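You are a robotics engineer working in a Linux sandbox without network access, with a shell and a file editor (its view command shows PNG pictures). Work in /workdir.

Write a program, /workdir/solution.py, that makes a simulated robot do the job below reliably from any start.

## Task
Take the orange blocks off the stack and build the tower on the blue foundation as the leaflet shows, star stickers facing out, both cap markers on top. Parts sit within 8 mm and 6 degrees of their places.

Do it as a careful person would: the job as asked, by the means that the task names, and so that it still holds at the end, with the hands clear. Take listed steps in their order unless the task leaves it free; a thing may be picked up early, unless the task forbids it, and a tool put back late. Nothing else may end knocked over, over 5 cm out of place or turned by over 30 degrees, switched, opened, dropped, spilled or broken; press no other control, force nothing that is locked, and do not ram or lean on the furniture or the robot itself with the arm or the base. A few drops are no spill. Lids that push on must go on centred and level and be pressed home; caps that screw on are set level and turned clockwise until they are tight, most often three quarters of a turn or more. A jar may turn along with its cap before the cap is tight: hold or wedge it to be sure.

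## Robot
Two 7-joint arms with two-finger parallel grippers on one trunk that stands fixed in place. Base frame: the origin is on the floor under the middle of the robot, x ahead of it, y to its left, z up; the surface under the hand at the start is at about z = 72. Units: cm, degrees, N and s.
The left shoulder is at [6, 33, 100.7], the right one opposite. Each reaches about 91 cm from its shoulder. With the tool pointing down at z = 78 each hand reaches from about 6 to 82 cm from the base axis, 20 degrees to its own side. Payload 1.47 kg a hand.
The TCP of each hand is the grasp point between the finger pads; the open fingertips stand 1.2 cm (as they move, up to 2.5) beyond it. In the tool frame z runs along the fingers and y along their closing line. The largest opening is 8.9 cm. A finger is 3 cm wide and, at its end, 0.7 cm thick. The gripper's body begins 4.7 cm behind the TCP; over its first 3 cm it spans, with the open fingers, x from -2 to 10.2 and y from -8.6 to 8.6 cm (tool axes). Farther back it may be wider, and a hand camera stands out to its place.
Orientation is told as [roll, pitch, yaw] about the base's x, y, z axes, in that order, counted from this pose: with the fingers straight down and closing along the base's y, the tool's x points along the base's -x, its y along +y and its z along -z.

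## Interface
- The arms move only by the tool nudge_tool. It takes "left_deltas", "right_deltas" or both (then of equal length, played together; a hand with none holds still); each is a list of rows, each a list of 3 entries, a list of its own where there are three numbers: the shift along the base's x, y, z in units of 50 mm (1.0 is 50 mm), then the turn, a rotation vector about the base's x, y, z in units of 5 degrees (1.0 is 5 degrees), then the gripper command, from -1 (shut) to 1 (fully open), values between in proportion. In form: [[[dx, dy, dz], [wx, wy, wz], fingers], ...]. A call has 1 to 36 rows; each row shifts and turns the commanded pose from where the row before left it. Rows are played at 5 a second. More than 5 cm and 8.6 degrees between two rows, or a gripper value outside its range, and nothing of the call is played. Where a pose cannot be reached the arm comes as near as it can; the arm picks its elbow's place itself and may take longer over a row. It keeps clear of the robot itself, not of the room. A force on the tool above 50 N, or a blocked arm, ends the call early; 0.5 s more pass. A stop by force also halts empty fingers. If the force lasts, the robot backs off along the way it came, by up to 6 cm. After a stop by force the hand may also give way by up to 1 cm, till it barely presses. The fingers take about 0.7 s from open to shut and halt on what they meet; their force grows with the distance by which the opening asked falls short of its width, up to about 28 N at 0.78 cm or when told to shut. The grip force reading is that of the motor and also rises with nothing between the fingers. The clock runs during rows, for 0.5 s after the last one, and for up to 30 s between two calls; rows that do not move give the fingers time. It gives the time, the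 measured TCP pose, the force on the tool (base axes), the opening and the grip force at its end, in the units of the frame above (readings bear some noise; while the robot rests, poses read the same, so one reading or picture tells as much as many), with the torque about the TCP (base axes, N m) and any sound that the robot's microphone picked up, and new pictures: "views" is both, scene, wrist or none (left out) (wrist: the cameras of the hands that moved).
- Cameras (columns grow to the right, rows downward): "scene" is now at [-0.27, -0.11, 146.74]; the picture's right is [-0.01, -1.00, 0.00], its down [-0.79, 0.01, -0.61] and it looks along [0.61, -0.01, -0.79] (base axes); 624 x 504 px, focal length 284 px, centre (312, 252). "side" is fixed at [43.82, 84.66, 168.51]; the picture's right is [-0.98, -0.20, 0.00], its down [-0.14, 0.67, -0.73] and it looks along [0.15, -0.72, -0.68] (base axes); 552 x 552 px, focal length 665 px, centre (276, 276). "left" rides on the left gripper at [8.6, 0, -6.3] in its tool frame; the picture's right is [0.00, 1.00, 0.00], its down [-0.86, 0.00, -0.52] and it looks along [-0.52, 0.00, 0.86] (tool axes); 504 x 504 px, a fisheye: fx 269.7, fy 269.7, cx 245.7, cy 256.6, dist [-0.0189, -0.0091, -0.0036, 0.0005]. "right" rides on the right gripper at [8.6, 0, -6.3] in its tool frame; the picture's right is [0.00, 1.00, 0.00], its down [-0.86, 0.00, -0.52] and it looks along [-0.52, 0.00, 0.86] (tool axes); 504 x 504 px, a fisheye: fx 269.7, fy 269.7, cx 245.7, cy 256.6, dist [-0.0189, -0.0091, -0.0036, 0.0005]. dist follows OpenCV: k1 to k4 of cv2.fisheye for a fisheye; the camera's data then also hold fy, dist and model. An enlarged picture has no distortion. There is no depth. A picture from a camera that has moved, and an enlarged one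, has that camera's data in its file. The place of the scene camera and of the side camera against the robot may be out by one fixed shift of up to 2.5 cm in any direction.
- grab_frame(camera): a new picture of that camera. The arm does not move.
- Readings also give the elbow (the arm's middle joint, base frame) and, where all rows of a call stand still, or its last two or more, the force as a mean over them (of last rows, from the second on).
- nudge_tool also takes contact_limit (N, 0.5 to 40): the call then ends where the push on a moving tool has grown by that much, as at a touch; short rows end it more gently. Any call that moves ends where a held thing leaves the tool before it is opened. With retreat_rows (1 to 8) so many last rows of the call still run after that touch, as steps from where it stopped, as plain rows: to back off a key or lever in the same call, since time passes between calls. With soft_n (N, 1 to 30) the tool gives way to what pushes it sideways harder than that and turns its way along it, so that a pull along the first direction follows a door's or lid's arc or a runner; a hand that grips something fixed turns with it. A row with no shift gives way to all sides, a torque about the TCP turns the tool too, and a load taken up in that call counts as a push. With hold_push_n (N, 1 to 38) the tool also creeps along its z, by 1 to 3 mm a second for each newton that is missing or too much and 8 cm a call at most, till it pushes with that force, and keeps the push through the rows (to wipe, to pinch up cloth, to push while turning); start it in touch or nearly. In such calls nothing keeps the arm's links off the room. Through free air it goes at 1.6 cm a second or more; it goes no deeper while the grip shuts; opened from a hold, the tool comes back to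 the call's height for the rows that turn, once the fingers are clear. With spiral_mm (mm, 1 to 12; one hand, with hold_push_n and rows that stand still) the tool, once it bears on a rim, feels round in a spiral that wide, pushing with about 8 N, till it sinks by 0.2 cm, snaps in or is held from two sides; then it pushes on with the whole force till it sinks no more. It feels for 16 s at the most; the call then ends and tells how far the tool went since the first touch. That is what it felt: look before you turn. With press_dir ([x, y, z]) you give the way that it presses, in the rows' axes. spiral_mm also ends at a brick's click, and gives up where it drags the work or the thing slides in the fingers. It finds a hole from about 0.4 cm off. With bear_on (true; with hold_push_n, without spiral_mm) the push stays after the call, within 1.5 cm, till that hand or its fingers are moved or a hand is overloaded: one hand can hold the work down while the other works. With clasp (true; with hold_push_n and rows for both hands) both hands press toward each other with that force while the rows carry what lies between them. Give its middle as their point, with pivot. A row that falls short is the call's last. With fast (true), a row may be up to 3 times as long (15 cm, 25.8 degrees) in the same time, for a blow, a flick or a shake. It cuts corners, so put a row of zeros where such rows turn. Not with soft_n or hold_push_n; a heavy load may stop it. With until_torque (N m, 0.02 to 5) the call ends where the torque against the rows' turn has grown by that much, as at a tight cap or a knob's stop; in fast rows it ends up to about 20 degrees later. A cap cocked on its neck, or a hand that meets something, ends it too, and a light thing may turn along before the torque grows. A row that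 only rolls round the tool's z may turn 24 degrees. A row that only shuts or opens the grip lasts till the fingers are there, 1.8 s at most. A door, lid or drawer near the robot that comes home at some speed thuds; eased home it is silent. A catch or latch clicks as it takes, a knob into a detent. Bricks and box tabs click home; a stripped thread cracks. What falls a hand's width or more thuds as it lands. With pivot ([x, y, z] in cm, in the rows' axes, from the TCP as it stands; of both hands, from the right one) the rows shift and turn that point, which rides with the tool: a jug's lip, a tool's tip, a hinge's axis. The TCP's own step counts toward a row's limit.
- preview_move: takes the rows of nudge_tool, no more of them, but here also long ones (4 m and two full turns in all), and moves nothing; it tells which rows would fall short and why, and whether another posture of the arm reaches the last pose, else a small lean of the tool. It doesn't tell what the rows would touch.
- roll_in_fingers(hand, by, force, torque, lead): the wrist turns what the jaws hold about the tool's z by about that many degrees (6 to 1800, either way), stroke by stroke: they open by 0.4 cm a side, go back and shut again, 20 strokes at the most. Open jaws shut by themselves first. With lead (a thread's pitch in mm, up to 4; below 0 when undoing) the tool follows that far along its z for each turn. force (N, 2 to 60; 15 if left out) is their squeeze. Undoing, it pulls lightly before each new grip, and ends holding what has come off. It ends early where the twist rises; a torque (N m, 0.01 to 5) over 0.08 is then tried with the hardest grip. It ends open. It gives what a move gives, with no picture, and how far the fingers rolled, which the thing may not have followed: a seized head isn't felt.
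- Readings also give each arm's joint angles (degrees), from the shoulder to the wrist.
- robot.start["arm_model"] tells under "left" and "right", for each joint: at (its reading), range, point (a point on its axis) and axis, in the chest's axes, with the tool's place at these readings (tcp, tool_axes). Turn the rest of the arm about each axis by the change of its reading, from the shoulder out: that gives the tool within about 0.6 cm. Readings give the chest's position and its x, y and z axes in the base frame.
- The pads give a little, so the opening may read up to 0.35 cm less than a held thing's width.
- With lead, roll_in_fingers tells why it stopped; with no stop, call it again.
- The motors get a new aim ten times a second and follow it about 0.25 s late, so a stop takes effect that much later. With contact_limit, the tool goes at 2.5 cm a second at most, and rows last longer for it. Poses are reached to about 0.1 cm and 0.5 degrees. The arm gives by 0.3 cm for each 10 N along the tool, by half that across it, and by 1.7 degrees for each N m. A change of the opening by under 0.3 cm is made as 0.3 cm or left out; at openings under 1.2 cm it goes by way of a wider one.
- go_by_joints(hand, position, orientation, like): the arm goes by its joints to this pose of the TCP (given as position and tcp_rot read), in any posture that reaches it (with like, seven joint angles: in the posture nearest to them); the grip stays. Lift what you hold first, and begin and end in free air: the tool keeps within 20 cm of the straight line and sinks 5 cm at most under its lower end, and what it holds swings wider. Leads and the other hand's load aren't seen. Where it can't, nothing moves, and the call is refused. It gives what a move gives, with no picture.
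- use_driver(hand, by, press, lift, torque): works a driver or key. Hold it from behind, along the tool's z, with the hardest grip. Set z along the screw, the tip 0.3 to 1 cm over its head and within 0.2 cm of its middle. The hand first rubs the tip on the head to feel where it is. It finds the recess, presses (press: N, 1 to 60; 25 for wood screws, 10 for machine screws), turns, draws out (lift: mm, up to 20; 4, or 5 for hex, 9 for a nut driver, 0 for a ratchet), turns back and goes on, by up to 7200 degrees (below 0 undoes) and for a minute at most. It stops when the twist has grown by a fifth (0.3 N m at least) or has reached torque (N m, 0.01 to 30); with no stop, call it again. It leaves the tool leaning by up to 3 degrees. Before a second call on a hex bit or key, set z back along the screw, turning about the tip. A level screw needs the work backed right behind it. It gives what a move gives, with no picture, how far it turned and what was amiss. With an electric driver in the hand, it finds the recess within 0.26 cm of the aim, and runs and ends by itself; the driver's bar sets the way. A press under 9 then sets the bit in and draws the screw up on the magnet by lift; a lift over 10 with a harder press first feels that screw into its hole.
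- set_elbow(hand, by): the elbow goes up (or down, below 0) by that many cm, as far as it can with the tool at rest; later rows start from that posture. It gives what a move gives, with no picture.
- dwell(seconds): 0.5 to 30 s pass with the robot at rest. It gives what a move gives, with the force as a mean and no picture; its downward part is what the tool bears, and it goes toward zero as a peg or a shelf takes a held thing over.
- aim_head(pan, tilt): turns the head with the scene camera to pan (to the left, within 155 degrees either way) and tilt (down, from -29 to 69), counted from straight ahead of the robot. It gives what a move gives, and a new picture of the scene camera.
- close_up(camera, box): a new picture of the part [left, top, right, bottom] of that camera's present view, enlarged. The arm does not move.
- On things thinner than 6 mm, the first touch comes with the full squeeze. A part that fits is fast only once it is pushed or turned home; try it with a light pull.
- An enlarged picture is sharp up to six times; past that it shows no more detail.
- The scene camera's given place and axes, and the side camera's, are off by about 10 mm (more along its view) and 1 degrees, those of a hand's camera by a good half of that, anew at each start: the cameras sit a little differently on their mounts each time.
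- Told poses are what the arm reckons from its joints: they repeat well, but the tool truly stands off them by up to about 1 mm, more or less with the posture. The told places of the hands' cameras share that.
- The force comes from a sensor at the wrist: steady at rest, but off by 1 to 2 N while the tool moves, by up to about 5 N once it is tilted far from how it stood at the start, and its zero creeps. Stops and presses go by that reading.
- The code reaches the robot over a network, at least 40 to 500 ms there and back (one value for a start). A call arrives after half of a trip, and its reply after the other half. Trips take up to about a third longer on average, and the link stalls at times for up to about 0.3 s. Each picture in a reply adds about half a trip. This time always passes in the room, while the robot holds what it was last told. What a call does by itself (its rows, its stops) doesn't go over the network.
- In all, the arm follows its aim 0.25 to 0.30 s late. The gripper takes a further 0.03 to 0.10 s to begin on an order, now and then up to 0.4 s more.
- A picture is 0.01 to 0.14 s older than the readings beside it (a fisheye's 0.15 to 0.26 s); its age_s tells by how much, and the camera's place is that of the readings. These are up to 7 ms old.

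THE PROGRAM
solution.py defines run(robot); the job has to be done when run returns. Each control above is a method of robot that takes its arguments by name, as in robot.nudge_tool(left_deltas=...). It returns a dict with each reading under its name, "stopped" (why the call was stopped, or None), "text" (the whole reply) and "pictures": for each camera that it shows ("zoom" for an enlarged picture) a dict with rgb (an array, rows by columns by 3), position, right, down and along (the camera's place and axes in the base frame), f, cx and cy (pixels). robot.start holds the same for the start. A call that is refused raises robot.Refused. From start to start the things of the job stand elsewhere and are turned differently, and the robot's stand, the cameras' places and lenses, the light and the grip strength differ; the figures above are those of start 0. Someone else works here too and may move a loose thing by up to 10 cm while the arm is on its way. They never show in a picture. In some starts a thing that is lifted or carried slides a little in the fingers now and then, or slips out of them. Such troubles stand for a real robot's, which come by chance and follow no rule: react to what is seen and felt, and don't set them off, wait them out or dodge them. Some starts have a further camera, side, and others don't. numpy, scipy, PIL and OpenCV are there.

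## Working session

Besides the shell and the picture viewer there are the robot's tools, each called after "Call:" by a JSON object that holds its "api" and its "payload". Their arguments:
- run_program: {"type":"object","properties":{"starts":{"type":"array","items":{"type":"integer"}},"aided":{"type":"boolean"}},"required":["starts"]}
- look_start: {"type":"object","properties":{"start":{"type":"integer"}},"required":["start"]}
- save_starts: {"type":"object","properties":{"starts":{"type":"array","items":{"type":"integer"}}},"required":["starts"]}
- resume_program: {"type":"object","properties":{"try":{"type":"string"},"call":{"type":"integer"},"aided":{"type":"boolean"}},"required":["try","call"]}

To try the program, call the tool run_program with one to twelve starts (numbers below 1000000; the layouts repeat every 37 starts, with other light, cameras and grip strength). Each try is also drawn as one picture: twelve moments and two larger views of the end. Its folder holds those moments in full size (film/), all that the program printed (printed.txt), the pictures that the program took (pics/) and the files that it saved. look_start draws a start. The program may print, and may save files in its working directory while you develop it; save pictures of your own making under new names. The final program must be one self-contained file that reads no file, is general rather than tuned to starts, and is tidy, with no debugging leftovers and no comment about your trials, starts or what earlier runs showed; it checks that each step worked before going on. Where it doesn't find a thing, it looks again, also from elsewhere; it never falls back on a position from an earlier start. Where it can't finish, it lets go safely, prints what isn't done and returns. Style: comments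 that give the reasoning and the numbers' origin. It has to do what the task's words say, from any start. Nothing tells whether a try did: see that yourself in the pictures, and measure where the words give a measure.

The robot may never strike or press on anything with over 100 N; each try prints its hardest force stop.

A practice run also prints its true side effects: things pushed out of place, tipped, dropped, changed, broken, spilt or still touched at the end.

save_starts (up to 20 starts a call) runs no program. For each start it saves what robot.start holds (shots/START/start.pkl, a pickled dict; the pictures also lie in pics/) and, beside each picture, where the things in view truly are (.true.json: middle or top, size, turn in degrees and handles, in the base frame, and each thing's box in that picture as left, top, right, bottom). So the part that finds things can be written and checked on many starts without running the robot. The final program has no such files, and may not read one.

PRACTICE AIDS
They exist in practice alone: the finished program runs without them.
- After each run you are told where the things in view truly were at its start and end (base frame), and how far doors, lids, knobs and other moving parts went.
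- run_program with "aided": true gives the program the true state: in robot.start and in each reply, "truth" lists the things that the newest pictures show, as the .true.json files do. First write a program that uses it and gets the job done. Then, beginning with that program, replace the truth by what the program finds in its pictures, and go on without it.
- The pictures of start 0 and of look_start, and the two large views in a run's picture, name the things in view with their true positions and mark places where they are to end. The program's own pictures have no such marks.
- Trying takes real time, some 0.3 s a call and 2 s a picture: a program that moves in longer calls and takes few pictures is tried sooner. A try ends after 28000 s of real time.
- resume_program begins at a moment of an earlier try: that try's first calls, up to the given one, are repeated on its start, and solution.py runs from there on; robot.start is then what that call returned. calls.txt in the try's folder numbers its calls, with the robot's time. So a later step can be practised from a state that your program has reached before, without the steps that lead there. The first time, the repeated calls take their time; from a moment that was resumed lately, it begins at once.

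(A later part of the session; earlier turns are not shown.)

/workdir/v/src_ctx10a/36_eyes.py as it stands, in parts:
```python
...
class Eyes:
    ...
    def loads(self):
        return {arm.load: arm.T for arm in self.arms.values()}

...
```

```bash
cd /workdir; cat runs/023_start423/out.txt | cut -c1-190
```

```text
   [10] review, missing [] 7.3s
       foundation [ 64.5 -25.7  72. ] err -0.30 0.09 -0.05 yaw -0.0 tilt 0/0 on None  
t=37 call 22 next: right block [43.7 22.  85.2] lean 20 w 5.3 tip 0 -> step 2, block 1 1.8s
   [12] confirm block ok err -0.16 -0.04 0.05 yaw -0.1 tilt 0/0 0.79/38 grp 0.90 1.1s
   [14] confirm foundation ok err -0.11 0.06 -0.05 yaw 0.0 tilt 0/0 0.90/140 grp 0.90 1.1s
   [14] grip ok err -0.12 0.06 0.03 yaw 0.1 tilt 0/0 0.81/130 grp 0.81 gap 5.29 0.3s
      touch 2.02 above goal; stopped in row 14 (right hand): the force on the tool change
   [16] confirm block ok err -0.16 -0.07 0.05 yaw 0.1 tilt 0/0 0.83/160 grp 0.80 0.9s
t=87 call 39 next: right block [62.9 15.  85.2] lean 20 w 5.3 tip 0 -> step 2, block 2 0.4s
   [18] confirm block ok err -0.01 -0.09 0.05 yaw 0.2 tilt 0/0 0.84/46 grp 0.87 1.0s
   [20] confirm foundation ok err -0.21 0.04 -0.05 yaw -0.1 tilt 0/0 0.84/110 grp 0.88 0.8s
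   [20] grip ok err -0.09 -0.08 -0.03 yaw 0.2 tilt 0/0 0.71/100 grp 0.71 gap 5.33 0.3s
      touch 1.99 above goal; stopped in row 16 (right hand): the force on the tool change
   [22] confirm block ok err -0.20 -0.03 0.05 yaw 0.2 tilt 0/0 0.82/95 grp 0.83 0.7s
t=121 call 56 next: left block [66.5 24.7 85.2] lean 30 w 5.3 tip 0 -> step 2, block 3 0.3s
   [24] confirm block ok err -0.06 -0.03 0.05 yaw -0.4 tilt 0/0 0.88/84 grp 0.89 1.0s
   [26] confirm foundation ok err -0.20 -0.02 -0.05 yaw -0.0 tilt 0/0 0.76/77 grp 0.69 1.0s
   [26] grip ok err -0.17 -0.15 0.04 yaw -0.3 tilt 0/0 0.86/76 grp 0.86 gap 5.29 0.4s
      touch 1.96 above goal; stopped in row 17 (left hand): the force on the tool changed
   [28] confirm block ok err -0.22 0.03 0.05 yaw -0.0 tilt 0/0 0.76/90 grp 0.78 0.8s
t=159 call 74 next: left block [47.2 31.8 85.2] lean 0 w 5.3 tip 0 -> step 2, block 4 0.3s
   [30] confirm block ok err 0.15 0.05 0.05 yaw 0.5 tilt 0/0 0.80/83 grp 0.84 0.8s
   [32] confirm foundation FAILED err -0.29 0.09 -0.05 yaw 0.0 tilt 0/0 0.23/64 grp 0.37 1.1s
Looking again, as the foundation does not show where it should.
   [34] confirm stack FAILED err -7.38 10.40 -0.05 yaw -8.0 tilt 0/0 BIG 0.01/91 grp 0.03 0.7s
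   [44] review, missing ['stack', 'block', 'block', 'block', 'block', 'block', 'block'] 122.7s
       foundation [ 64.5 -25.7  72. ] err -0.30 0.09 -0.05 yaw -0.0 tilt 0/0 on None  
       block [ 39.7 -20.7  80.3] err -0.19 -0.05 0.07 yaw -0.5 tilt 110/110 on None astray [-98. -58.  41.]
   [54] review, missing ['block', 'block', 'block', 'block', 'block', 'block', 'stack'] 101.5s
       foundation [ 64.5 -25.7  72. ] err -0.30 0.09 -0.05 yaw -0.0 tilt 0/0 on None  
       block [ 39.6 -20.6  80.4] err -0.18 0.03 0.14 yaw -0.4 tilt 110/110 on None astray [-98. -59.  40.]
   [64] review, missing ['block', 'block'] 102.3s
       foundation [ 64.5 -25.7  72. ] err -0.30 0.09 -0.05 yaw -0.0 tilt 0/0 on None  
       block [ 39.7 -20.6  80.3] err -0.18 0.04 0.07 yaw -0.4 tilt 110/110 on None astray [-98. -58.  41.]
       block [50.1  8.2 80.3] err 0.74 3.46 3.66 yaw 0.5 tilt 43/0 BIG on None astray [ -5. -61. 156.]
A block is nowhere to be seen.
A block is nowhere to be seen.
t=356 call 158 next: left block [50.1  8.2 80.3] lean 0 w 5.3 tip 0.0 -> ('rest', array([50.4, 10.4, 75. ]), 0) 0.6s
   [66] confirm block ok err -1.72 -2.03 2.92 yaw 0.4 tilt 49/0 BIG 0.40/59 grp 0.40 1.0s
Looking again, as the block has been moved.
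   [76] review, missing [] 46.9s
       foundation [ 64.5 -25.7  72. ] err -0.30 0.09 -0.05 yaw -0.0 tilt 0/0 on None  
       block [ 39.6 -20.6  80.4] err -0.25 0.06 0.07 yaw -0.4 tilt 110/110 on None astray [-98. -59.  41.]
       block [68.5 -7.7 76.6] err -0.25 0.13 0.06 yaw -0.1 tilt 18/19 on None astray [18. -0.  1.]
t=430 call 186 next: right block* [68.5 -7.7 76.6] lean 0 w 5.3 tip 0.0 -> ('rest', array([68.6, -3.8, 75. ]), 0) 0.7s
   [78] confirm block ok err 0.01 -0.04 0.06 yaw -0.0 tilt 19/19 0.89/78 grp 0.89 0.8s
   [80] confirm stack ok err -0.15 0.28 -0.05 yaw 0.4 tilt 0/0 0.83/73 grp 0.82 1.2s
   [80] grip ok err 0.02 -0.02 0.16 yaw -0.3 tilt 0/0 0.92/33 grp 0.92 gap 5.29 0.5s
      touch 2.16 above goal; stopped in row 17 (right hand): the force on the tool change
   [82] confirm block ok err 0.02 0.26 0.05 yaw 0.4 tilt 0/0 0.91/36 grp 0.85 0.9s
t=487 call 202 next: right block [ 39.6 -20.6  80.4] lean -40 w 5.3 tip 0.0 -> ('rest', array([48.4,  0.3, 85.2]), 0) 0.6s
   [84] confirm block ok err -0.32 0.04 -0.16 yaw -0.2 tilt 111/110 0.89/119 grp 0.89 0.7s
      touch 3.28 above goal; stopped in row 18 (right hand): the force on the tool change
   [94] review, missing [] 17.3s
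       foundation [ 64.5 -25.7  72. ] err -0.30 0.09 -0.05 yaw -0.0 tilt 0/0 on None  
       block [38.9 -6.3 77.9] err -0.13 0.12 0.12 yaw -21.7 tilt 77/77 on None astray [77. -2.  6.]
t=556 call 237 next: right block [38.9 -6.3 77.9] lean 40 w 5.3 tip 0.0 -> ('rest', array([44.3,  6.4, 85.2]), 0) 0.6s
   [96] confirm block ok err -0.13 -0.21 0.06 yaw -21.8 tilt 77/77 0.88/108 grp 0.88 1.2s
      touch 3.88 above goal; stopped in row 17 (right hand): the force on the tool change
   [106] review, missing [] 17.2s
       foundation [ 64.5 -25.7  72. ] err -0.30 0.09 -0.05 yaw -0.0 tilt 0/0 on None  
       block [29.8  7.9 77.2] err -0.20 0.13 0.20 yaw -7.4 tilt 90/90 on None astray [-75. -60.  60.]
t=638 call 272 next: right block [29.8  7.9 77.2] lean 40 w 5.3 tip 0.0 -> ('rest', array([48.4,  0.3, 85.2]), 0) 0.6s
   refused go_by_joints it found no way there; nothing moved
   refused go_by_joints it found no way there; nothing moved
   refused go_by_joints it found no way there; nothing moved
Looking again, as the right arm cannot change its posture.
   [116] review, missing [] 17.0s
       foundation [ 64.5 -25.7  72. ] err -0.30 0.09 -0.05 yaw -0.0 tilt 0/0 on None  
       block [29.8  7.9 77.2] err -0.22 0.15 0.21 yaw -7.3 tilt 90/90 on None astray [-75. -60.  60.]
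t=690 call 297 next: right block [29.8  7.9 77.2] lean 40 w 5.3 tip 0.0 -> ('rest', array([48.4,  0.3, 85.2]), 0) 0.6s
Looking again, as the right arm fell short by 18.7 cm and 0 degrees.
   [126] review, missing [] 16.3s
       foundation [ 64.5 -25.7  72. ] err -0.30 0.09 -0.05 yaw -0.0 tilt 0/0 on None  
       block [29.8  7.9 77.2] err -0.24 0.14 0.18 yaw -7.4 tilt 90/90 on None astray [-75. -60.  60.]
t=751 call 323 next: right block [29.8  7.9 77.2] lean 50 w 5.3 tip 0.0 -> ('rest', array([48.4,  0.3, 85.2]), 0) 0.6s
   refused go_by_joints it found no way there; nothing moved
   refused go_by_joints it found no way there; nothing moved
   refused go_by_joints it found no way there; nothing moved
Looking again, as the right arm cannot change its posture.
   [136] review, missing [] 16.5s
       foundation [ 64.5 -25.7  72. ] err -0.30 0.09 -0.05 yaw -0.0 tilt 0/0 on None  
       block [29.8  7.9 77.3] err -0.16 0.17 0.28 yaw -7.3 tilt 90/90 on None astray [-75. -60.  60.]
t=801 call 348 next: right block [29.8  7.9 77.3] lean 50 w 5.3 tip 0.0 -> ('rest', array([48.4,  0.3, 85.2]), 0) 0.5s
   [138] confirm block ok err -0.24 0.17 0.15 yaw -7.3 tilt 90/90 0.92/129 grp 0.92 0.9s
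      touch 3.74 above goal; stopped in row 16 (right hand): the force on the tool change
   [148] review, missing [] 17.0s
       foundation [ 64.5 -25.7  72. ] err -0.30 0.09 -0.05 yaw -0.0 tilt 0/0 on None  
       block [ 33.4 -14.4  79.8] err -0.10 0.08 0.03 yaw -89.2 tilt 90/90 on None astray [  -9.  110. -103.]
t=883 call 382 next: right block [ 33.4 -14.4  79.8] lean 50 w 5.3 tip 0.0 -> ('rest', array([44.3,  6.4, 85.2]), 0) 0.5s
   [150] confirm block ok err -0.01 -0.22 -0.03 yaw -89.3 tilt 90/90 0.72/155 grp 0.72 1.2s
      touch 3.87 above goal; stopped in row 16 (right hand): the force on the tool change
   [160] review, missing [] 16.5s
       foundation [ 64.5 -25.7  72. ] err -0.30 0.09 -0.05 yaw -0.0 tilt 0/0 on None  
       block [28.4 10.  77.7] err -0.15 0.13 0.19 yaw -19.6 tilt 84/83 on None astray [-74. -49.  59.]
t=963 call 417 next: right block [50.7 10.7 75. ] lean 0 w 5.3 tip 0 -> step 2, block 4 2.1s
   [162] confirm block ok err 0.02 0.13 0.05 yaw -1.2 tilt 0/0 0.83/47 grp 0.88 1.2s
   [164] confirm foundation ok err -0.25 -0.01 -0.05 yaw 0.0 tilt 0/0 0.59/32 grp 0.81 1.1s
   [164] grip ok err -0.04 0.08 0.16 yaw -0.6 tilt 0/0 0.75/110 grp 0.75 gap 5.33 0.4s
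      touch 2.17 above goal; stopped in row 15 (right hand): the force on the tool change
   [166] confirm block ok err 0.02 -0.02 0.05 yaw -0.0 tilt 0/0 0.73/106 grp 0.73 1.1s
   [176] review, missing [] 9.2s
       foundation [ 64.5 -25.7  72. ] err -0.30 0.09 -0.05 yaw -0.0 tilt 0/0 on None  
       block [28.4 10.  77.6] err -0.21 0.04 0.14 yaw -20.3 tilt 83/83 on None astray [-73. -49.  59.]
t=1049 call 457 next: right block [52.8 20.6 75. ] lean 0 w 5.3 tip 0 -> step 3, block 1 2.7s
   [178] confirm block ok err -0.13 -0.08 0.05 yaw -0.7 tilt 0/0 0.75/123 grp 0.72 1.0s
   [180] confirm foundation ok err -0.33 -0.03 -0.05 yaw -0.1 tilt 0/0 0.41/68 grp 0.57 1.2s
   [180] grip ok err -0.01 0.01 -0.04 yaw 0.3 tilt 0/0 0.88/71 grp 0.88 gap 5.29 0.4s
      touch 1.91 above goal; stopped in row 13 (right hand): the force on the tool change
   [182] confirm block ok err -0.27 -0.06 0.05 yaw -0.2 tilt 0/0 0.83/82 grp 0.67 0.9s
t=1093 call 473 next: right block [70.7  6.  75. ] lean 20 w 5.3 tip 0 -> step 3, block 2 1.5s
   [184] confirm block ok err -0.11 -0.09 0.05 yaw 0.0 tilt 0/0 0.83/59 grp 0.79 0.9s
   [186] confirm foundation ok err -0.27 0.02 -0.05 yaw -0.1 tilt 0/0 0.31/39 grp 0.75 1.2s
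   [186] grip ok err -0.02 -0.14 0.04 yaw -0.2 tilt 0/0 0.90/77 grp 0.90 gap 5.25 0.3s
      touch 2.01 above goal; stopped in row 16 (right hand): the force on the tool change
   [188] confirm block ok err 0.02 -0.07 0.05 yaw 0.1 tilt 0/0 0.85/77 grp 0.80 0.8s
   [198] review, missing [] 11.0s
       foundation [ 64.5 -25.7  72. ] err -0.30 0.09 -0.05 yaw -0.0 tilt 0/0 on None  
       block [28.6 10.2 77.6] err -0.14 0.05 0.09 yaw -20.6 tilt 84/83 on None astray [-73. -50.  60.]
t=1164 call 514 next: right block [72.9 16.  75. ] lean 40 w 5.3 tip 0 -> step 4, block 1 1.5s
   [200] confirm block ok err -0.06 -0.17 0.05 yaw -0.1 tilt 0/0 0.95/141 grp 0.76 0.8s
   [202] confirm foundation ok err -0.31 0.02 -0.05 yaw 0.0 tilt 0/0 0.39/39 grp 0.66 1.1s
   [202] grip ok err -0.01 -0.21 0.04 yaw 0.1 tilt 0/0 0.95/60 grp 0.95 gap 5.29 0.4s
      touch 2.06 above goal; stopped in row 16 (right hand): the force on the tool change
   [204] confirm block ok err 0.01 -0.15 0.05 yaw 0.0 tilt 0/0 0.98/67 grp 0.74 1.2s
next: nothing 1.4s
   [214] review, missing [] 10.4s
       foundation [ 64.5 -25.7  72. ] err -0.30 0.09 -0.05 yaw -0.0 tilt 0/0 on None  
       block [28.7 10.3 77.6] err -0.22 0.16 0.08 yaw -21.4 tilt 84/83 on None astray [-73. -50.  59.]
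next: nothing 1.5s
Not done: step 4, block 2; step 5, back starred block; step 5, front starred block; step 6, back cap; step 6, front cap.
done t 1256 real 2601 looks 214
verdict [0.23, 0.2, 0.22, 0.29, 0.29, 0.32, 0.32, 10.17, 33.96, 26.61, 45.91, 46.82] [False, False]
```

```bash
cd /workdir && tail -22 runs/023_start427/out.txt | cut -c1-190
```

```text
   [88] review, missing [] 9.0s
       foundation [ 67.7 -15.   72. ] err -0.19 0.01 -0.05 yaw -0.2 tilt 0/0 on None  
t=520 call 233 next: left block* [49.  25.8 75. ] lean 50 w 5.3 tip 0 -> step 5, back starred block 0.6s
   [90] confirm block ok err 0.02 0.25 0.05 yaw -0.5 tilt 0/0 0.75/82 grp 0.69 1.1s
   [92] confirm foundation ok err -0.18 0.06 -0.05 yaw -0.2 tilt 0/0 0.34/62 grp 0.67 0.9s
   [92] grip ok err -0.10 0.04 -0.05 yaw 0.5 tilt 0/1 0.88/44 grp 0.88 gap 5.13 0.3s
      touch 1.72 above goal; stopped in row 15 (left hand): the force on the tool changed
   [94] confirm block ok err -0.09 -0.07 0.05 yaw -0.3 tilt 0/0 0.86/51 grp 0.72 0.8s
t=568 call 250 next: left block* [69.4 23.8 75. ] lean 40 w 5.3 tip 0 -> step 5, front starred block 0.2s
   [96] confirm block ok err 0.06 0.02 0.05 yaw -0.8 tilt 0/0 0.85/111 grp 0.81 0.9s
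Looking again, as a block slipped out of the left hand.
   [106] review, missing [] 17.5s
       foundation [ 67.7 -15.   72. ] err -0.19 0.01 -0.05 yaw -0.2 tilt 0/0 on None  
       block [66.5 17.3 76.4] err -0.03 0.13 0.06 yaw 0.2 tilt 58/58 on None astray [58.  1.  1.]
next: nothing 1.9s
   [116] review, missing [] 11.4s
       foundation [ 67.7 -15.   72. ] err -0.19 0.01 -0.05 yaw -0.2 tilt 0/0 on None  
       block [66.6 17.3 76.3] err 0.07 0.13 -0.05 yaw 0.2 tilt 58/58 on None astray [58.  1.  1.]
next: nothing 2.0s
Not done: step 5, front starred block; step 6, back cap; step 6, front cap.
done t 708 real 1291 looks 116
verdict [0.25, 0.28, 0.24, 0.08, 0.2, 0.12, 0.05, 0.21, 0.07, 10.25, 48.7, 40.57] [True, False]
```

View /workdir/runs/023_start423/film.png

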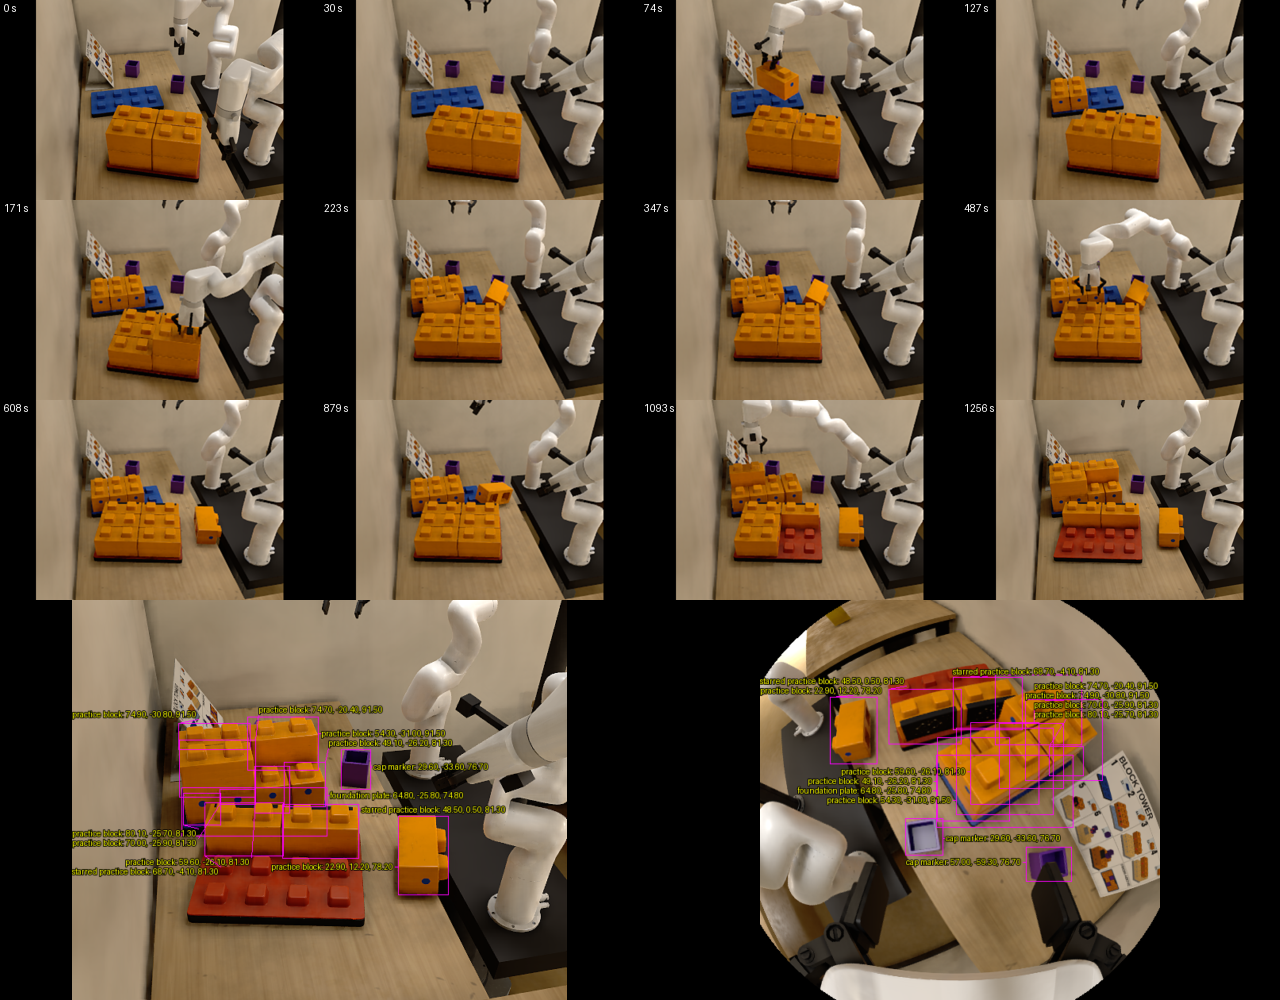

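```bash
cd /workdir && cat showlog.py; python3 showlog.py 023_start423 74 100 2>&1 | cut -c1-260
```

```text
import json,sys,numpy as np
d=sys.argv[1]; L=[json.loads(l) for l in open(f'runs/{d}/log.jsonl')]
a=int(sys.argv[2]); b=int(sys.argv[3]) if len(sys.argv)>3 else None
for r in (L[a:b] if a<0 else L[a-1:b]):
    q=r['reply']; hs=[k.split('_')[0] for k in r['args'] if k.endswith('deltas')] or ([r['args']['hand']] if 'hand' in r['args'] else [])
    if not hs: continue
    h=hs[0]; rows=r['args'].get(h+'_deltas',[])
    print(r['n'],q['t'],h[0],len(rows),'p',q[h+'_position'],q[h+'_tcp_rot'],'q',np.round(q[h+'_joint angles']).astype(int).tolist(),'e',np.round(q[h+'_elbow']).astype(int).tolist(),'F',q[h+'_contact_force'],q[h+'_finger_gap'],[x[:170] for x in q['extra'] if 'joints allow' not in x])
75 162.6 l 8 p [48.89, -11.74, 107.55] [0.2, 29.9, -178.7] q [37, 14, 20, 90, -33, 63, 69] e [15, 24, 128] F [0.3, -0.3, 0.5] 7.4 []
76 164.1 l 0 p [42.34, 33.53, 107.49] [0.2, 0.2, -109.6] q [-1, -22, 0, 121, 0, 81, 70] e [0, 33, 130] F [-0.3, 0.1, 0.0] 7.4 []
77 165.1 l 2 p [42.36, 33.52, 106.06] [-0.1, 0.2, -109.6] q [-1, -22, 0, 124, 0, 79, 70] e [0, 33, 130] F [0.1, -0.5, 0.0] 7.4 []
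80 170.8 l 20 p [42.56, 33.41, 97.82] [0.0, -0.3, -109.6] q [-1, -20, 0, 135, 0, 65, 69] e [1, 33, 130] F [0.2, -0.4, 0.2] 7.4 []
81 172.2 l 2 p [42.56, 33.41, 97.85] [0.0, -0.3, -109.6] q [-1, -20, 0, 135, 0, 65, 69] e [1, 33, 130] F [0.1, -0.3, 0.2] 5.33 []
82 173.7 l 5 p [42.57, 33.42, 101.55] [-0.2, -0.3, -109.6] q [-1, -22, 1, 130, 0, 72, 69] e [0, 33, 130] F [-0.1, -0.3, -2.0] 5.33 []
83 174.7 l 2 p [42.54, 33.42, 101.52] [-0.2, -0.3, -109.6] q [-1, -22, 1, 130, 0, 72, 69] e [0, 33, 130] F [0.0, -0.3, -1.9] 5.33 []
84 181.3 l 29 p [47.12, -20.96, 92.3] [-0.5, 0.8, -178.5] q [41, 50, 24, 54, -19, 79, 62] e [24, 15, 116] F [-6.3, 1.9, 6.7] 4.96 []
87 189.6 l 29 p [42.73, 33.79, 101.51] [0.4, -1.4, -110.3] q [-4, -21, 1, 130, 2, 71, 67] e [0, 33, 130] F [0.2, -0.4, -0.2] 4.96 []
90 196.7 l 28 p [34.22, -7.7, 89.0] [0.0, -0.1, -179.5] q [25, 12, 31, 118, -7, 52, 61] e [14, 26, 128] F [0.1, -0.5, 0.1] 0.0 ['stopped in row 28 (left hand): the held thing left the tool; the commanded pose is now the measured one']
91 199.1 l 9 p [34.24, -7.68, 107.63] [0.0, -0.2, -179.5] q [24, 4, 32, 95, -2, 82, 57] e [11, 28, 130] F [-0.1, -0.3, 0.1] 0.0 []
92 200.7 l 2 p [34.23, -7.68, 107.62] [0.0, -0.2, -179.6] q [24, 4, 32, 95, -2, 82, 57] e [11, 28, 130] F [-0.1, -0.1, -0.1] 8.88 []
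93 204.3 l 0 p [29.95, 51.98, 124.0] [-0.3, 35.1, 149.7] q [-69, -31, 0, 107, 36, 106, -89] e [2, 23, 129] F [0.1, -0.1, -0.2] 8.88 []
95 206.0 l 0 p [52.09, 41.87, 124.07] [0.0, 40.1, 109.6] q [-37, 4, 6, 76, 40, 105, -93] e [12, 37, 130] F [0.4, -0.5, -0.3] 8.88 []
97 209.6 l 0 p [57.95, 29.97, 124.0] [-0.2, 25.1, -150.2] q [-14, -2, 23, 82, -15, 81, 39] e [10, 32, 130] F [-0.2, -0.2, -0.1] 8.88 []
99 212.0 l 0 p [56.03, 9.97, 124.02] [-0.1, 20.1, 119.9] q [16, 10, 4, 65, 12, 90, -39] e [16, 30, 129] F [0.0, -0.4, -0.2] 8.88 []
```

```bash
cd /workdir && cat looks.py; python3 - <<'E'
import json
last=None
for l in open('runs/023_start423/log.jsonl'):
    r=json.loads(l)
    if 72<=r['n']<=104:
        T=r['reply']['truth']
        print(r['n'],r['call'],r['reply'].get('t'),[(t[0][:5],t[1],t[2],t[3]) for t in T if t[0].startswith(('star','stack'))])
E
```

```text
import pickle,glob,cv2,numpy as np,sys
def load(d,n):
    r=pickle.load(open(f'/workdir/runs/{d}/look{n:03d}.pkl','rb')); p=dict(r['p']); p['rgb']=cv2.imdecode(p['png'],1); r['p']=p; return r
if __name__=='__main__':
    d=sys.argv[1]; cols=int(sys.argv[2]); ims=[]
    for n in map(int,sys.argv[3:]):
        r=load(d,n); im=r['p']['rgb'][...,::-1].copy(); cv2.putText(im,f"{n} {r['hand']} {r['where']}",(5,20),0,.6,(255,255,255),2); ims.append(im)
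    while len(ims)%cols: ims.append(ims[0]*0)
    cv2.imwrite('v/m.png',np.vstack([np.hstack(ims[i:i+cols]) for i in range(0,len(ims),cols)]))
72 nudge_tool 158.9 [('starr', [40.3, 12.2, 81.3], -110.0, 0), ('starr', [59.7, 5.2, 81.3], -110.0, 0)]
73 grab_frame None [('starr', [40.3, 12.2, 81.3], -110.0, 0), ('starr', [59.7, 5.2, 81.3], -110.0, 0)]
74 grab_frame None [('starr', [40.3, 12.2, 81.3], -110.0, 0), ('starr', [59.7, 5.2, 81.3], -110.0, 0)]
75 nudge_tool 162.6 [('starr', [40.3, 12.2, 81.3], -110.0, 0), ('starr', [59.7, 5.2, 81.3], -110.0, 0)]
76 go_by_joints 164.1 [('starr', [40.3, 12.2, 81.3], -110.0, 0), ('starr', [59.7, 5.2, 81.3], -110.0, 0), ('stack', [53.5, 18.4, 74.8], -110.0, 0)]
77 nudge_tool 165.1 [('starr', [40.3, 12.2, 81.3], -110.0, 0), ('starr', [59.7, 5.2, 81.3], -110.0, 0), ('stack', [53.5, 18.4, 74.8], -110.0, 0)]
78 grab_frame None [('starr', [40.3, 12.2, 81.3], -110.0, 0), ('starr', [59.7, 5.2, 81.3], -110.0, 0), ('stack', [53.5, 18.4, 74.8], -110.0, 0)]
79 grab_frame None [('starr', [40.3, 12.2, 81.3], -110.0, 0), ('starr', [59.7, 5.2, 81.3], -110.0, 0), ('stack', [53.5, 18.4, 74.8], -110.0, 0)]
80 nudge_tool 170.8 [('starr', [40.3, 12.2, 81.3], -110.0, 0), ('starr', [59.7, 5.2, 81.3], -110.0, 0), ('stack', [53.5, 18.4, 74.8], -110.0, 0)]
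81 nudge_tool 172.2 [('starr', [40.3, 12.2, 81.3], -110.0, 0), ('starr', [59.7, 5.2, 81.3], -110.0, 0), ('stack', [53.5, 18.4, 74.8], -110.0, 0)]
82 nudge_tool 173.7 [('starr', [40.3, 12.2, 81.3], -110.0, 0), ('starr', [59.7, 5.2, 81.3], -110.0, 0), ('stack', [53.5, 18.4, 74.8], -110.0, 0)]
83 nudge_tool 174.7 [('starr', [40.3, 12.2, 81.3], -110.0, 0), ('starr', [59.7, 5.2, 81.3], -110.0, 0), ('stack', [53.5, 18.4, 74.8], -110.0, 0)]
84 nudge_tool 181.3 [('starr', [48.2, 0.1, 81.3], -103.0, 0), ('starr', [68.7, -9.8, 82.6], -89.0, 18), ('stack', [60.7, 8.0, 74.8], -102.0, 0)]
85 grab_frame None [('starr', [48.2, 0.1, 81.3], -103.0, 0), ('starr', [68.7, -9.8, 82.6], -89.0, 18), ('stack', [60.7, 8.0, 74.8], -102.0, 0)]
86 grab_frame None [('starr', [48.2, 0.1, 81.3], -103.0, 0), ('starr', [68.7, -9.8, 82.6], -89.0, 18), ('stack', [60.7, 8.0, 74.8], -102.0, 0)]
87 nudge_tool 189.6 [('starr', [48.2, 0.1, 81.3], -103.0, 0), ('starr', [68.7, -9.8, 82.6], -89.0, 18), ('stack', [60.7, 8.0, 74.8], -102.0, 0)]
88 grab_frame None [('starr', [48.2, 0.1, 81.3], -103.0, 0), ('starr', [68.7, -9.8, 82.6], -89.0, 18), ('stack', [60.7, 8.0, 74.8], -102.0, 0)]
89 grab_frame None [('starr', [48.2, 0.1, 81.3], -103.0, 0), ('starr', [68.7, -9.8, 82.6], -89.0, 18), ('stack', [60.7, 8.0, 74.8], -102.0, 0)]
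90 nudge_tool 196.7 [('starr', [48.5, 0.5, 81.3], -103.0, 0), ('starr', [68.7, -9.8, 82.6], -89.0, 19), ('stack', [60.7, 8.1, 74.8], -102.0, 0)]
91 nudge_tool 199.1 [('starr', [48.5, 0.5, 81.3], -103.0, 0), ('starr', [68.7, -9.8, 82.6], -89.0, 19)]
92 nudge_tool 200.7 [('starr', [48.5, 0.5, 81.3], -103.0, 0), ('starr', [68.7, -9.8, 82.6], -89.0, 19)]
93 go_by_joints 204.3 [('starr', [48.5, 0.5, 81.3], -103.0, 0), ('starr', [68.7, -9.8, 82.6], -89.0, 19)]
94 grab_frame None [('starr', [48.5, 0.5, 81.3], -103.0, 0), ('starr', [68.7, -9.8, 82.6], -89.0, 19)]
95 go_by_joints 206.0 [('starr', [48.5, 0.5, 81.3], -103.0, 0), ('starr', [68.7, -9.8, 82.6], -89.0, 19)]
96 grab_frame None [('starr', [48.5, 0.5, 81.3], -103.0, 0), ('starr', [68.7, -9.8, 82.6], -89.0, 19)]
97 go_by_joints 209.6 [('starr', [48.5, 0.5, 81.3], -103.0, 0), ('starr', [68.7, -9.8, 82.6], -89.0, 19)]
98 grab_frame None [('starr', [48.5, 0.5, 81.3], -103.0, 0), ('starr', [68.7, -9.8, 82.6], -89.0, 19)]
99 go_by_joints 212.0 [('starr', [48.5, 0.5, 81.3], -103.0, 0), ('starr', [68.7, -9.8, 82.6], -89.0, 19)]
100 grab_frame None [('starr', [48.5, 0.5, 81.3], -103.0, 0), ('starr', [68.7, -9.8, 82.6], -89.0, 19)]
101 go_by_joints 214.4 [('starr', [48.5, 0.5, 81.3], -103.0, 0), ('starr', [68.7, -9.8, 82.6], -89.0, 19)]
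102 grab_frame None [('starr', [48.5, 0.5, 81.3], -103.0, 0), ('starr', [68.7, -9.8, 82.6], -89.0, 19)]
103 go_by_joints 217.9 [('starr', [48.5, 0.5, 81.3], -103.0, 0), ('starr', [68.7, -9.8, 82.6], -89.0, 19)]
104 nudge_tool 219.1 [('starr', [48.5, 0.5, 81.3], -103.0, 0), ('starr', [68.7, -9.8, 82.6], -89.0, 19)]
```

```bash
cd /workdir && python3 - <<'E'
import json,numpy as np
L=[json.loads(l) for l in open('runs/023_start423/log.jsonl')]
for n in (84,87):
    r=L[n-1]; p=np.array([q for q in L[:n-1] if 'left_position' in q['reply']][-1]['reply']['left_position'])
    for row in r['args']['left_deltas']:
        p=p+5*np.array(row[0]); print(p.round(1),np.round(5*np.array(row[1]),1))
    print(r['reply']['extra'],r['reply']['left_torque'])
    print([t for t in r['reply']['truth']])
E
python3 looks.py 023_start423 2 29 30 31 32
```

```text
[ 42.6  33.1 102. ] [-0.  -0.  -0.4]
[ 42.7  31.6 102. ] [-0.  -0.  -1.9]
[ 42.9  29.4 102. ] [-0.  -0.  -2.9]
[ 43.1  26.9 102. ] [-0.  -0.  -3.2]
[ 43.3  24.4 102. ] [-0.  -0.  -3.2]
[ 43.6  21.9 102. ] [-0.  -0.  -3.2]
[ 43.8  19.4 102. ] [-0.  -0.  -3.2]
[ 44.   16.9 102. ] [-0.  -0.  -3.2]
[ 44.2  14.4 101.9] [-0.  -0.  -3.2]
[ 44.5  12.  101.9] [-0.   0.  -3.2]
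[ 44.7   9.5 101.9] [-0.   0.  -3.2]
[ 44.9   7.  101.9] [-0.   0.  -3.2]
[ 45.1   4.5 101.9] [-0.   0.  -3.2]
[ 45.3   2.  101.9] [-0.   0.  -3.2]
[ 45.6  -0.5 101.9] [-0.   0.  -3.2]
[ 45.8  -3.  101.9] [-0.   0.  -3.2]
[ 46.   -5.5 101.9] [-0.   0.  -3.2]
[ 46.2  -8.  101.8] [-0.   0.  -3.2]
[ 46.4 -10.4 101.4] [-0.   0.  -3.1]
[ 46.6 -11.9 100.2] [-0.   0.  -1.9]
[ 46.7 -13.1  99.4] [-0.   0.  -1.6]
[ 46.9 -15.2  99.4] [-0.   0.  -2.7]
[ 47.1 -17.7  99.3] [-0.   0.  -3.2]
[ 47.3 -19.7  99. ] [-0.   0.  -2.6]
[ 47.4 -20.8  98.5] [-0.   0.  -1.4]
[ 47.4 -20.8  96.8] [0. 0. 0.]
[ 47.4 -20.8  94.4] [0. 0. 0.]
[ 47.4 -20.8  92.6] [0. 0. 0.]
[ 47.4 -20.8  91.8] [0. 0. 0.]
["left joints allow a turn about the tool's z of: [250.0, -120.0]"] [0.37, -0.44, 0.37]
[['foundation plate', [64.8, -25.8, 74.8], 1.0, 0], ['practice block', [80.4, -25.7, 81.3], -179.0, 0], ['practice block', [70.1, -25.9, 81.3], -179.0, 0], ['practice block', [54.4, -25.9, 91.9], -2.0, 120], ['practice block', [59.9, -26.1, 81.4], -179.0, 0], ['practice block', [50.8, 10.5, 81.3], -103.0, 0], ['practice block', [70.8, 5.9, 81.3], -102.0, 0], ['practice block', [52.8, 20.4, 81.3], -103.0, 0], ['practice block', [73.0, 15.9, 81.3], -102.0, 0], ['starred practice block', [48.2, 0.1, 81.3], -103.0, 0], ['starred practice block', [68.7, -9.8, 82.6], -89.0, 18], ['cap marker', [29.7, -33.6, 76.7], 160.0, 0], ['cap marker', [57.0, -59.3, 76.7], 158.0, 0], ['stack plate', [60.7, 8.0, 74.8], -102.0, 0]]
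[ 47.1 -21.   93.1] [ 0.  0. -0.]
[ 47.1 -21.   94.8] [0. 0. 0.]
[ 47.1 -21.   97.2] [0. 0. 0.]
[ 47.1 -21.   98.8] [0. 0. 0.]
[ 47.  -19.8  99.2] [-0.   0.   1.5]
[ 46.8 -17.7  99.4] [-0.   0.   2.6]
[ 46.6 -15.3  99.5] [-0.   0.   3.1]
[ 46.5 -13.2  99.5] [-0.   0.   2.6]
[ 46.4 -12.  100.2] [-0.   0.   1.5]
[ 46.2 -10.6 101.5] [-0.   0.   1.7]
[ 46.   -8.3 101.8] [-0.   0.   2.9]
[ 45.8  -5.8 101.9] [-0.   0.   3.1]
[ 45.6  -3.3 101.9] [-0.   0.   3.2]
[ 45.4  -0.8 101.9] [-0.   0.   3.2]
[ 45.2   1.7 101.9] [-0.   0.   3.2]
[ 45.    4.2 101.9] [-0.   0.   3.2]
[ 44.8   6.7 101.9] [-0.   0.   3.2]
[ 44.6   9.2 102. ] [-0.   0.   3.2]
[ 44.4  11.7 102. ] [-0.1  0.   3.2]
[ 44.1  14.2 102. ] [-0.1  0.   3.2]
[ 43.9  16.7 102. ] [-0.1  0.   3.2]
[ 43.7  19.2 102. ] [-0.1  0.   3.2]
[ 43.5  21.7 102. ] [-0.1  0.   3.2]
[ 43.3  24.2 102. ] [-0.1  0.   3.2]
[ 43.1  26.7 102. ] [-0.1  0.   3.2]
[ 42.9  29.2 102. ] [-0.1  0.   3.2]
[ 42.7  31.5 102. ] [-0.1 -0.   2.9]
[ 42.6  33.  102. ] [-0.  -0.   1.9]
[ 42.5  33.6 102. ] [-0.  -0.   0.8]
["left joints allow a turn about the tool's z of: [310.0, -170.0]"] [-0.04, 0.17, 0.02]
[['foundation plate', [64.8, -25.8, 74.8], 1.0, 0], ['practice block', [80.4, -25.7, 81.3], -179.0, 0], ['practice block', [70.1, -25.9, 81.3], -179.0, 0], ['practice block', [50.0, 38.7, 100.8], 64.0, 116], ['practice block', [59.9, -26.1, 81.3], -179.0, 0], ['practice block', [50.8, 10.5, 81.3], -103.0, 0], ['practice block', [70.8, 5.9, 81.3], -102.0, 0], ['practice block', [52.8, 20.4, 81.3], -103.0, 0], ['practice block', [73.0, 15.9, 81.3], -102.0, 0], ['starred practice block', [48.2, 0.1, 81.3], -103.0, 0], ['starred practice block', [68.7, -9.8, 82.6], -89.0, 18], ['cap marker', [29.7, -33.6, 76.7], 160.0, 0], ['cap marker', [57.0, -59.3, 76.7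], 158.0, 0], ['stack plate', [60.7, 8.0, 74.8], -102.0, 0]]
```

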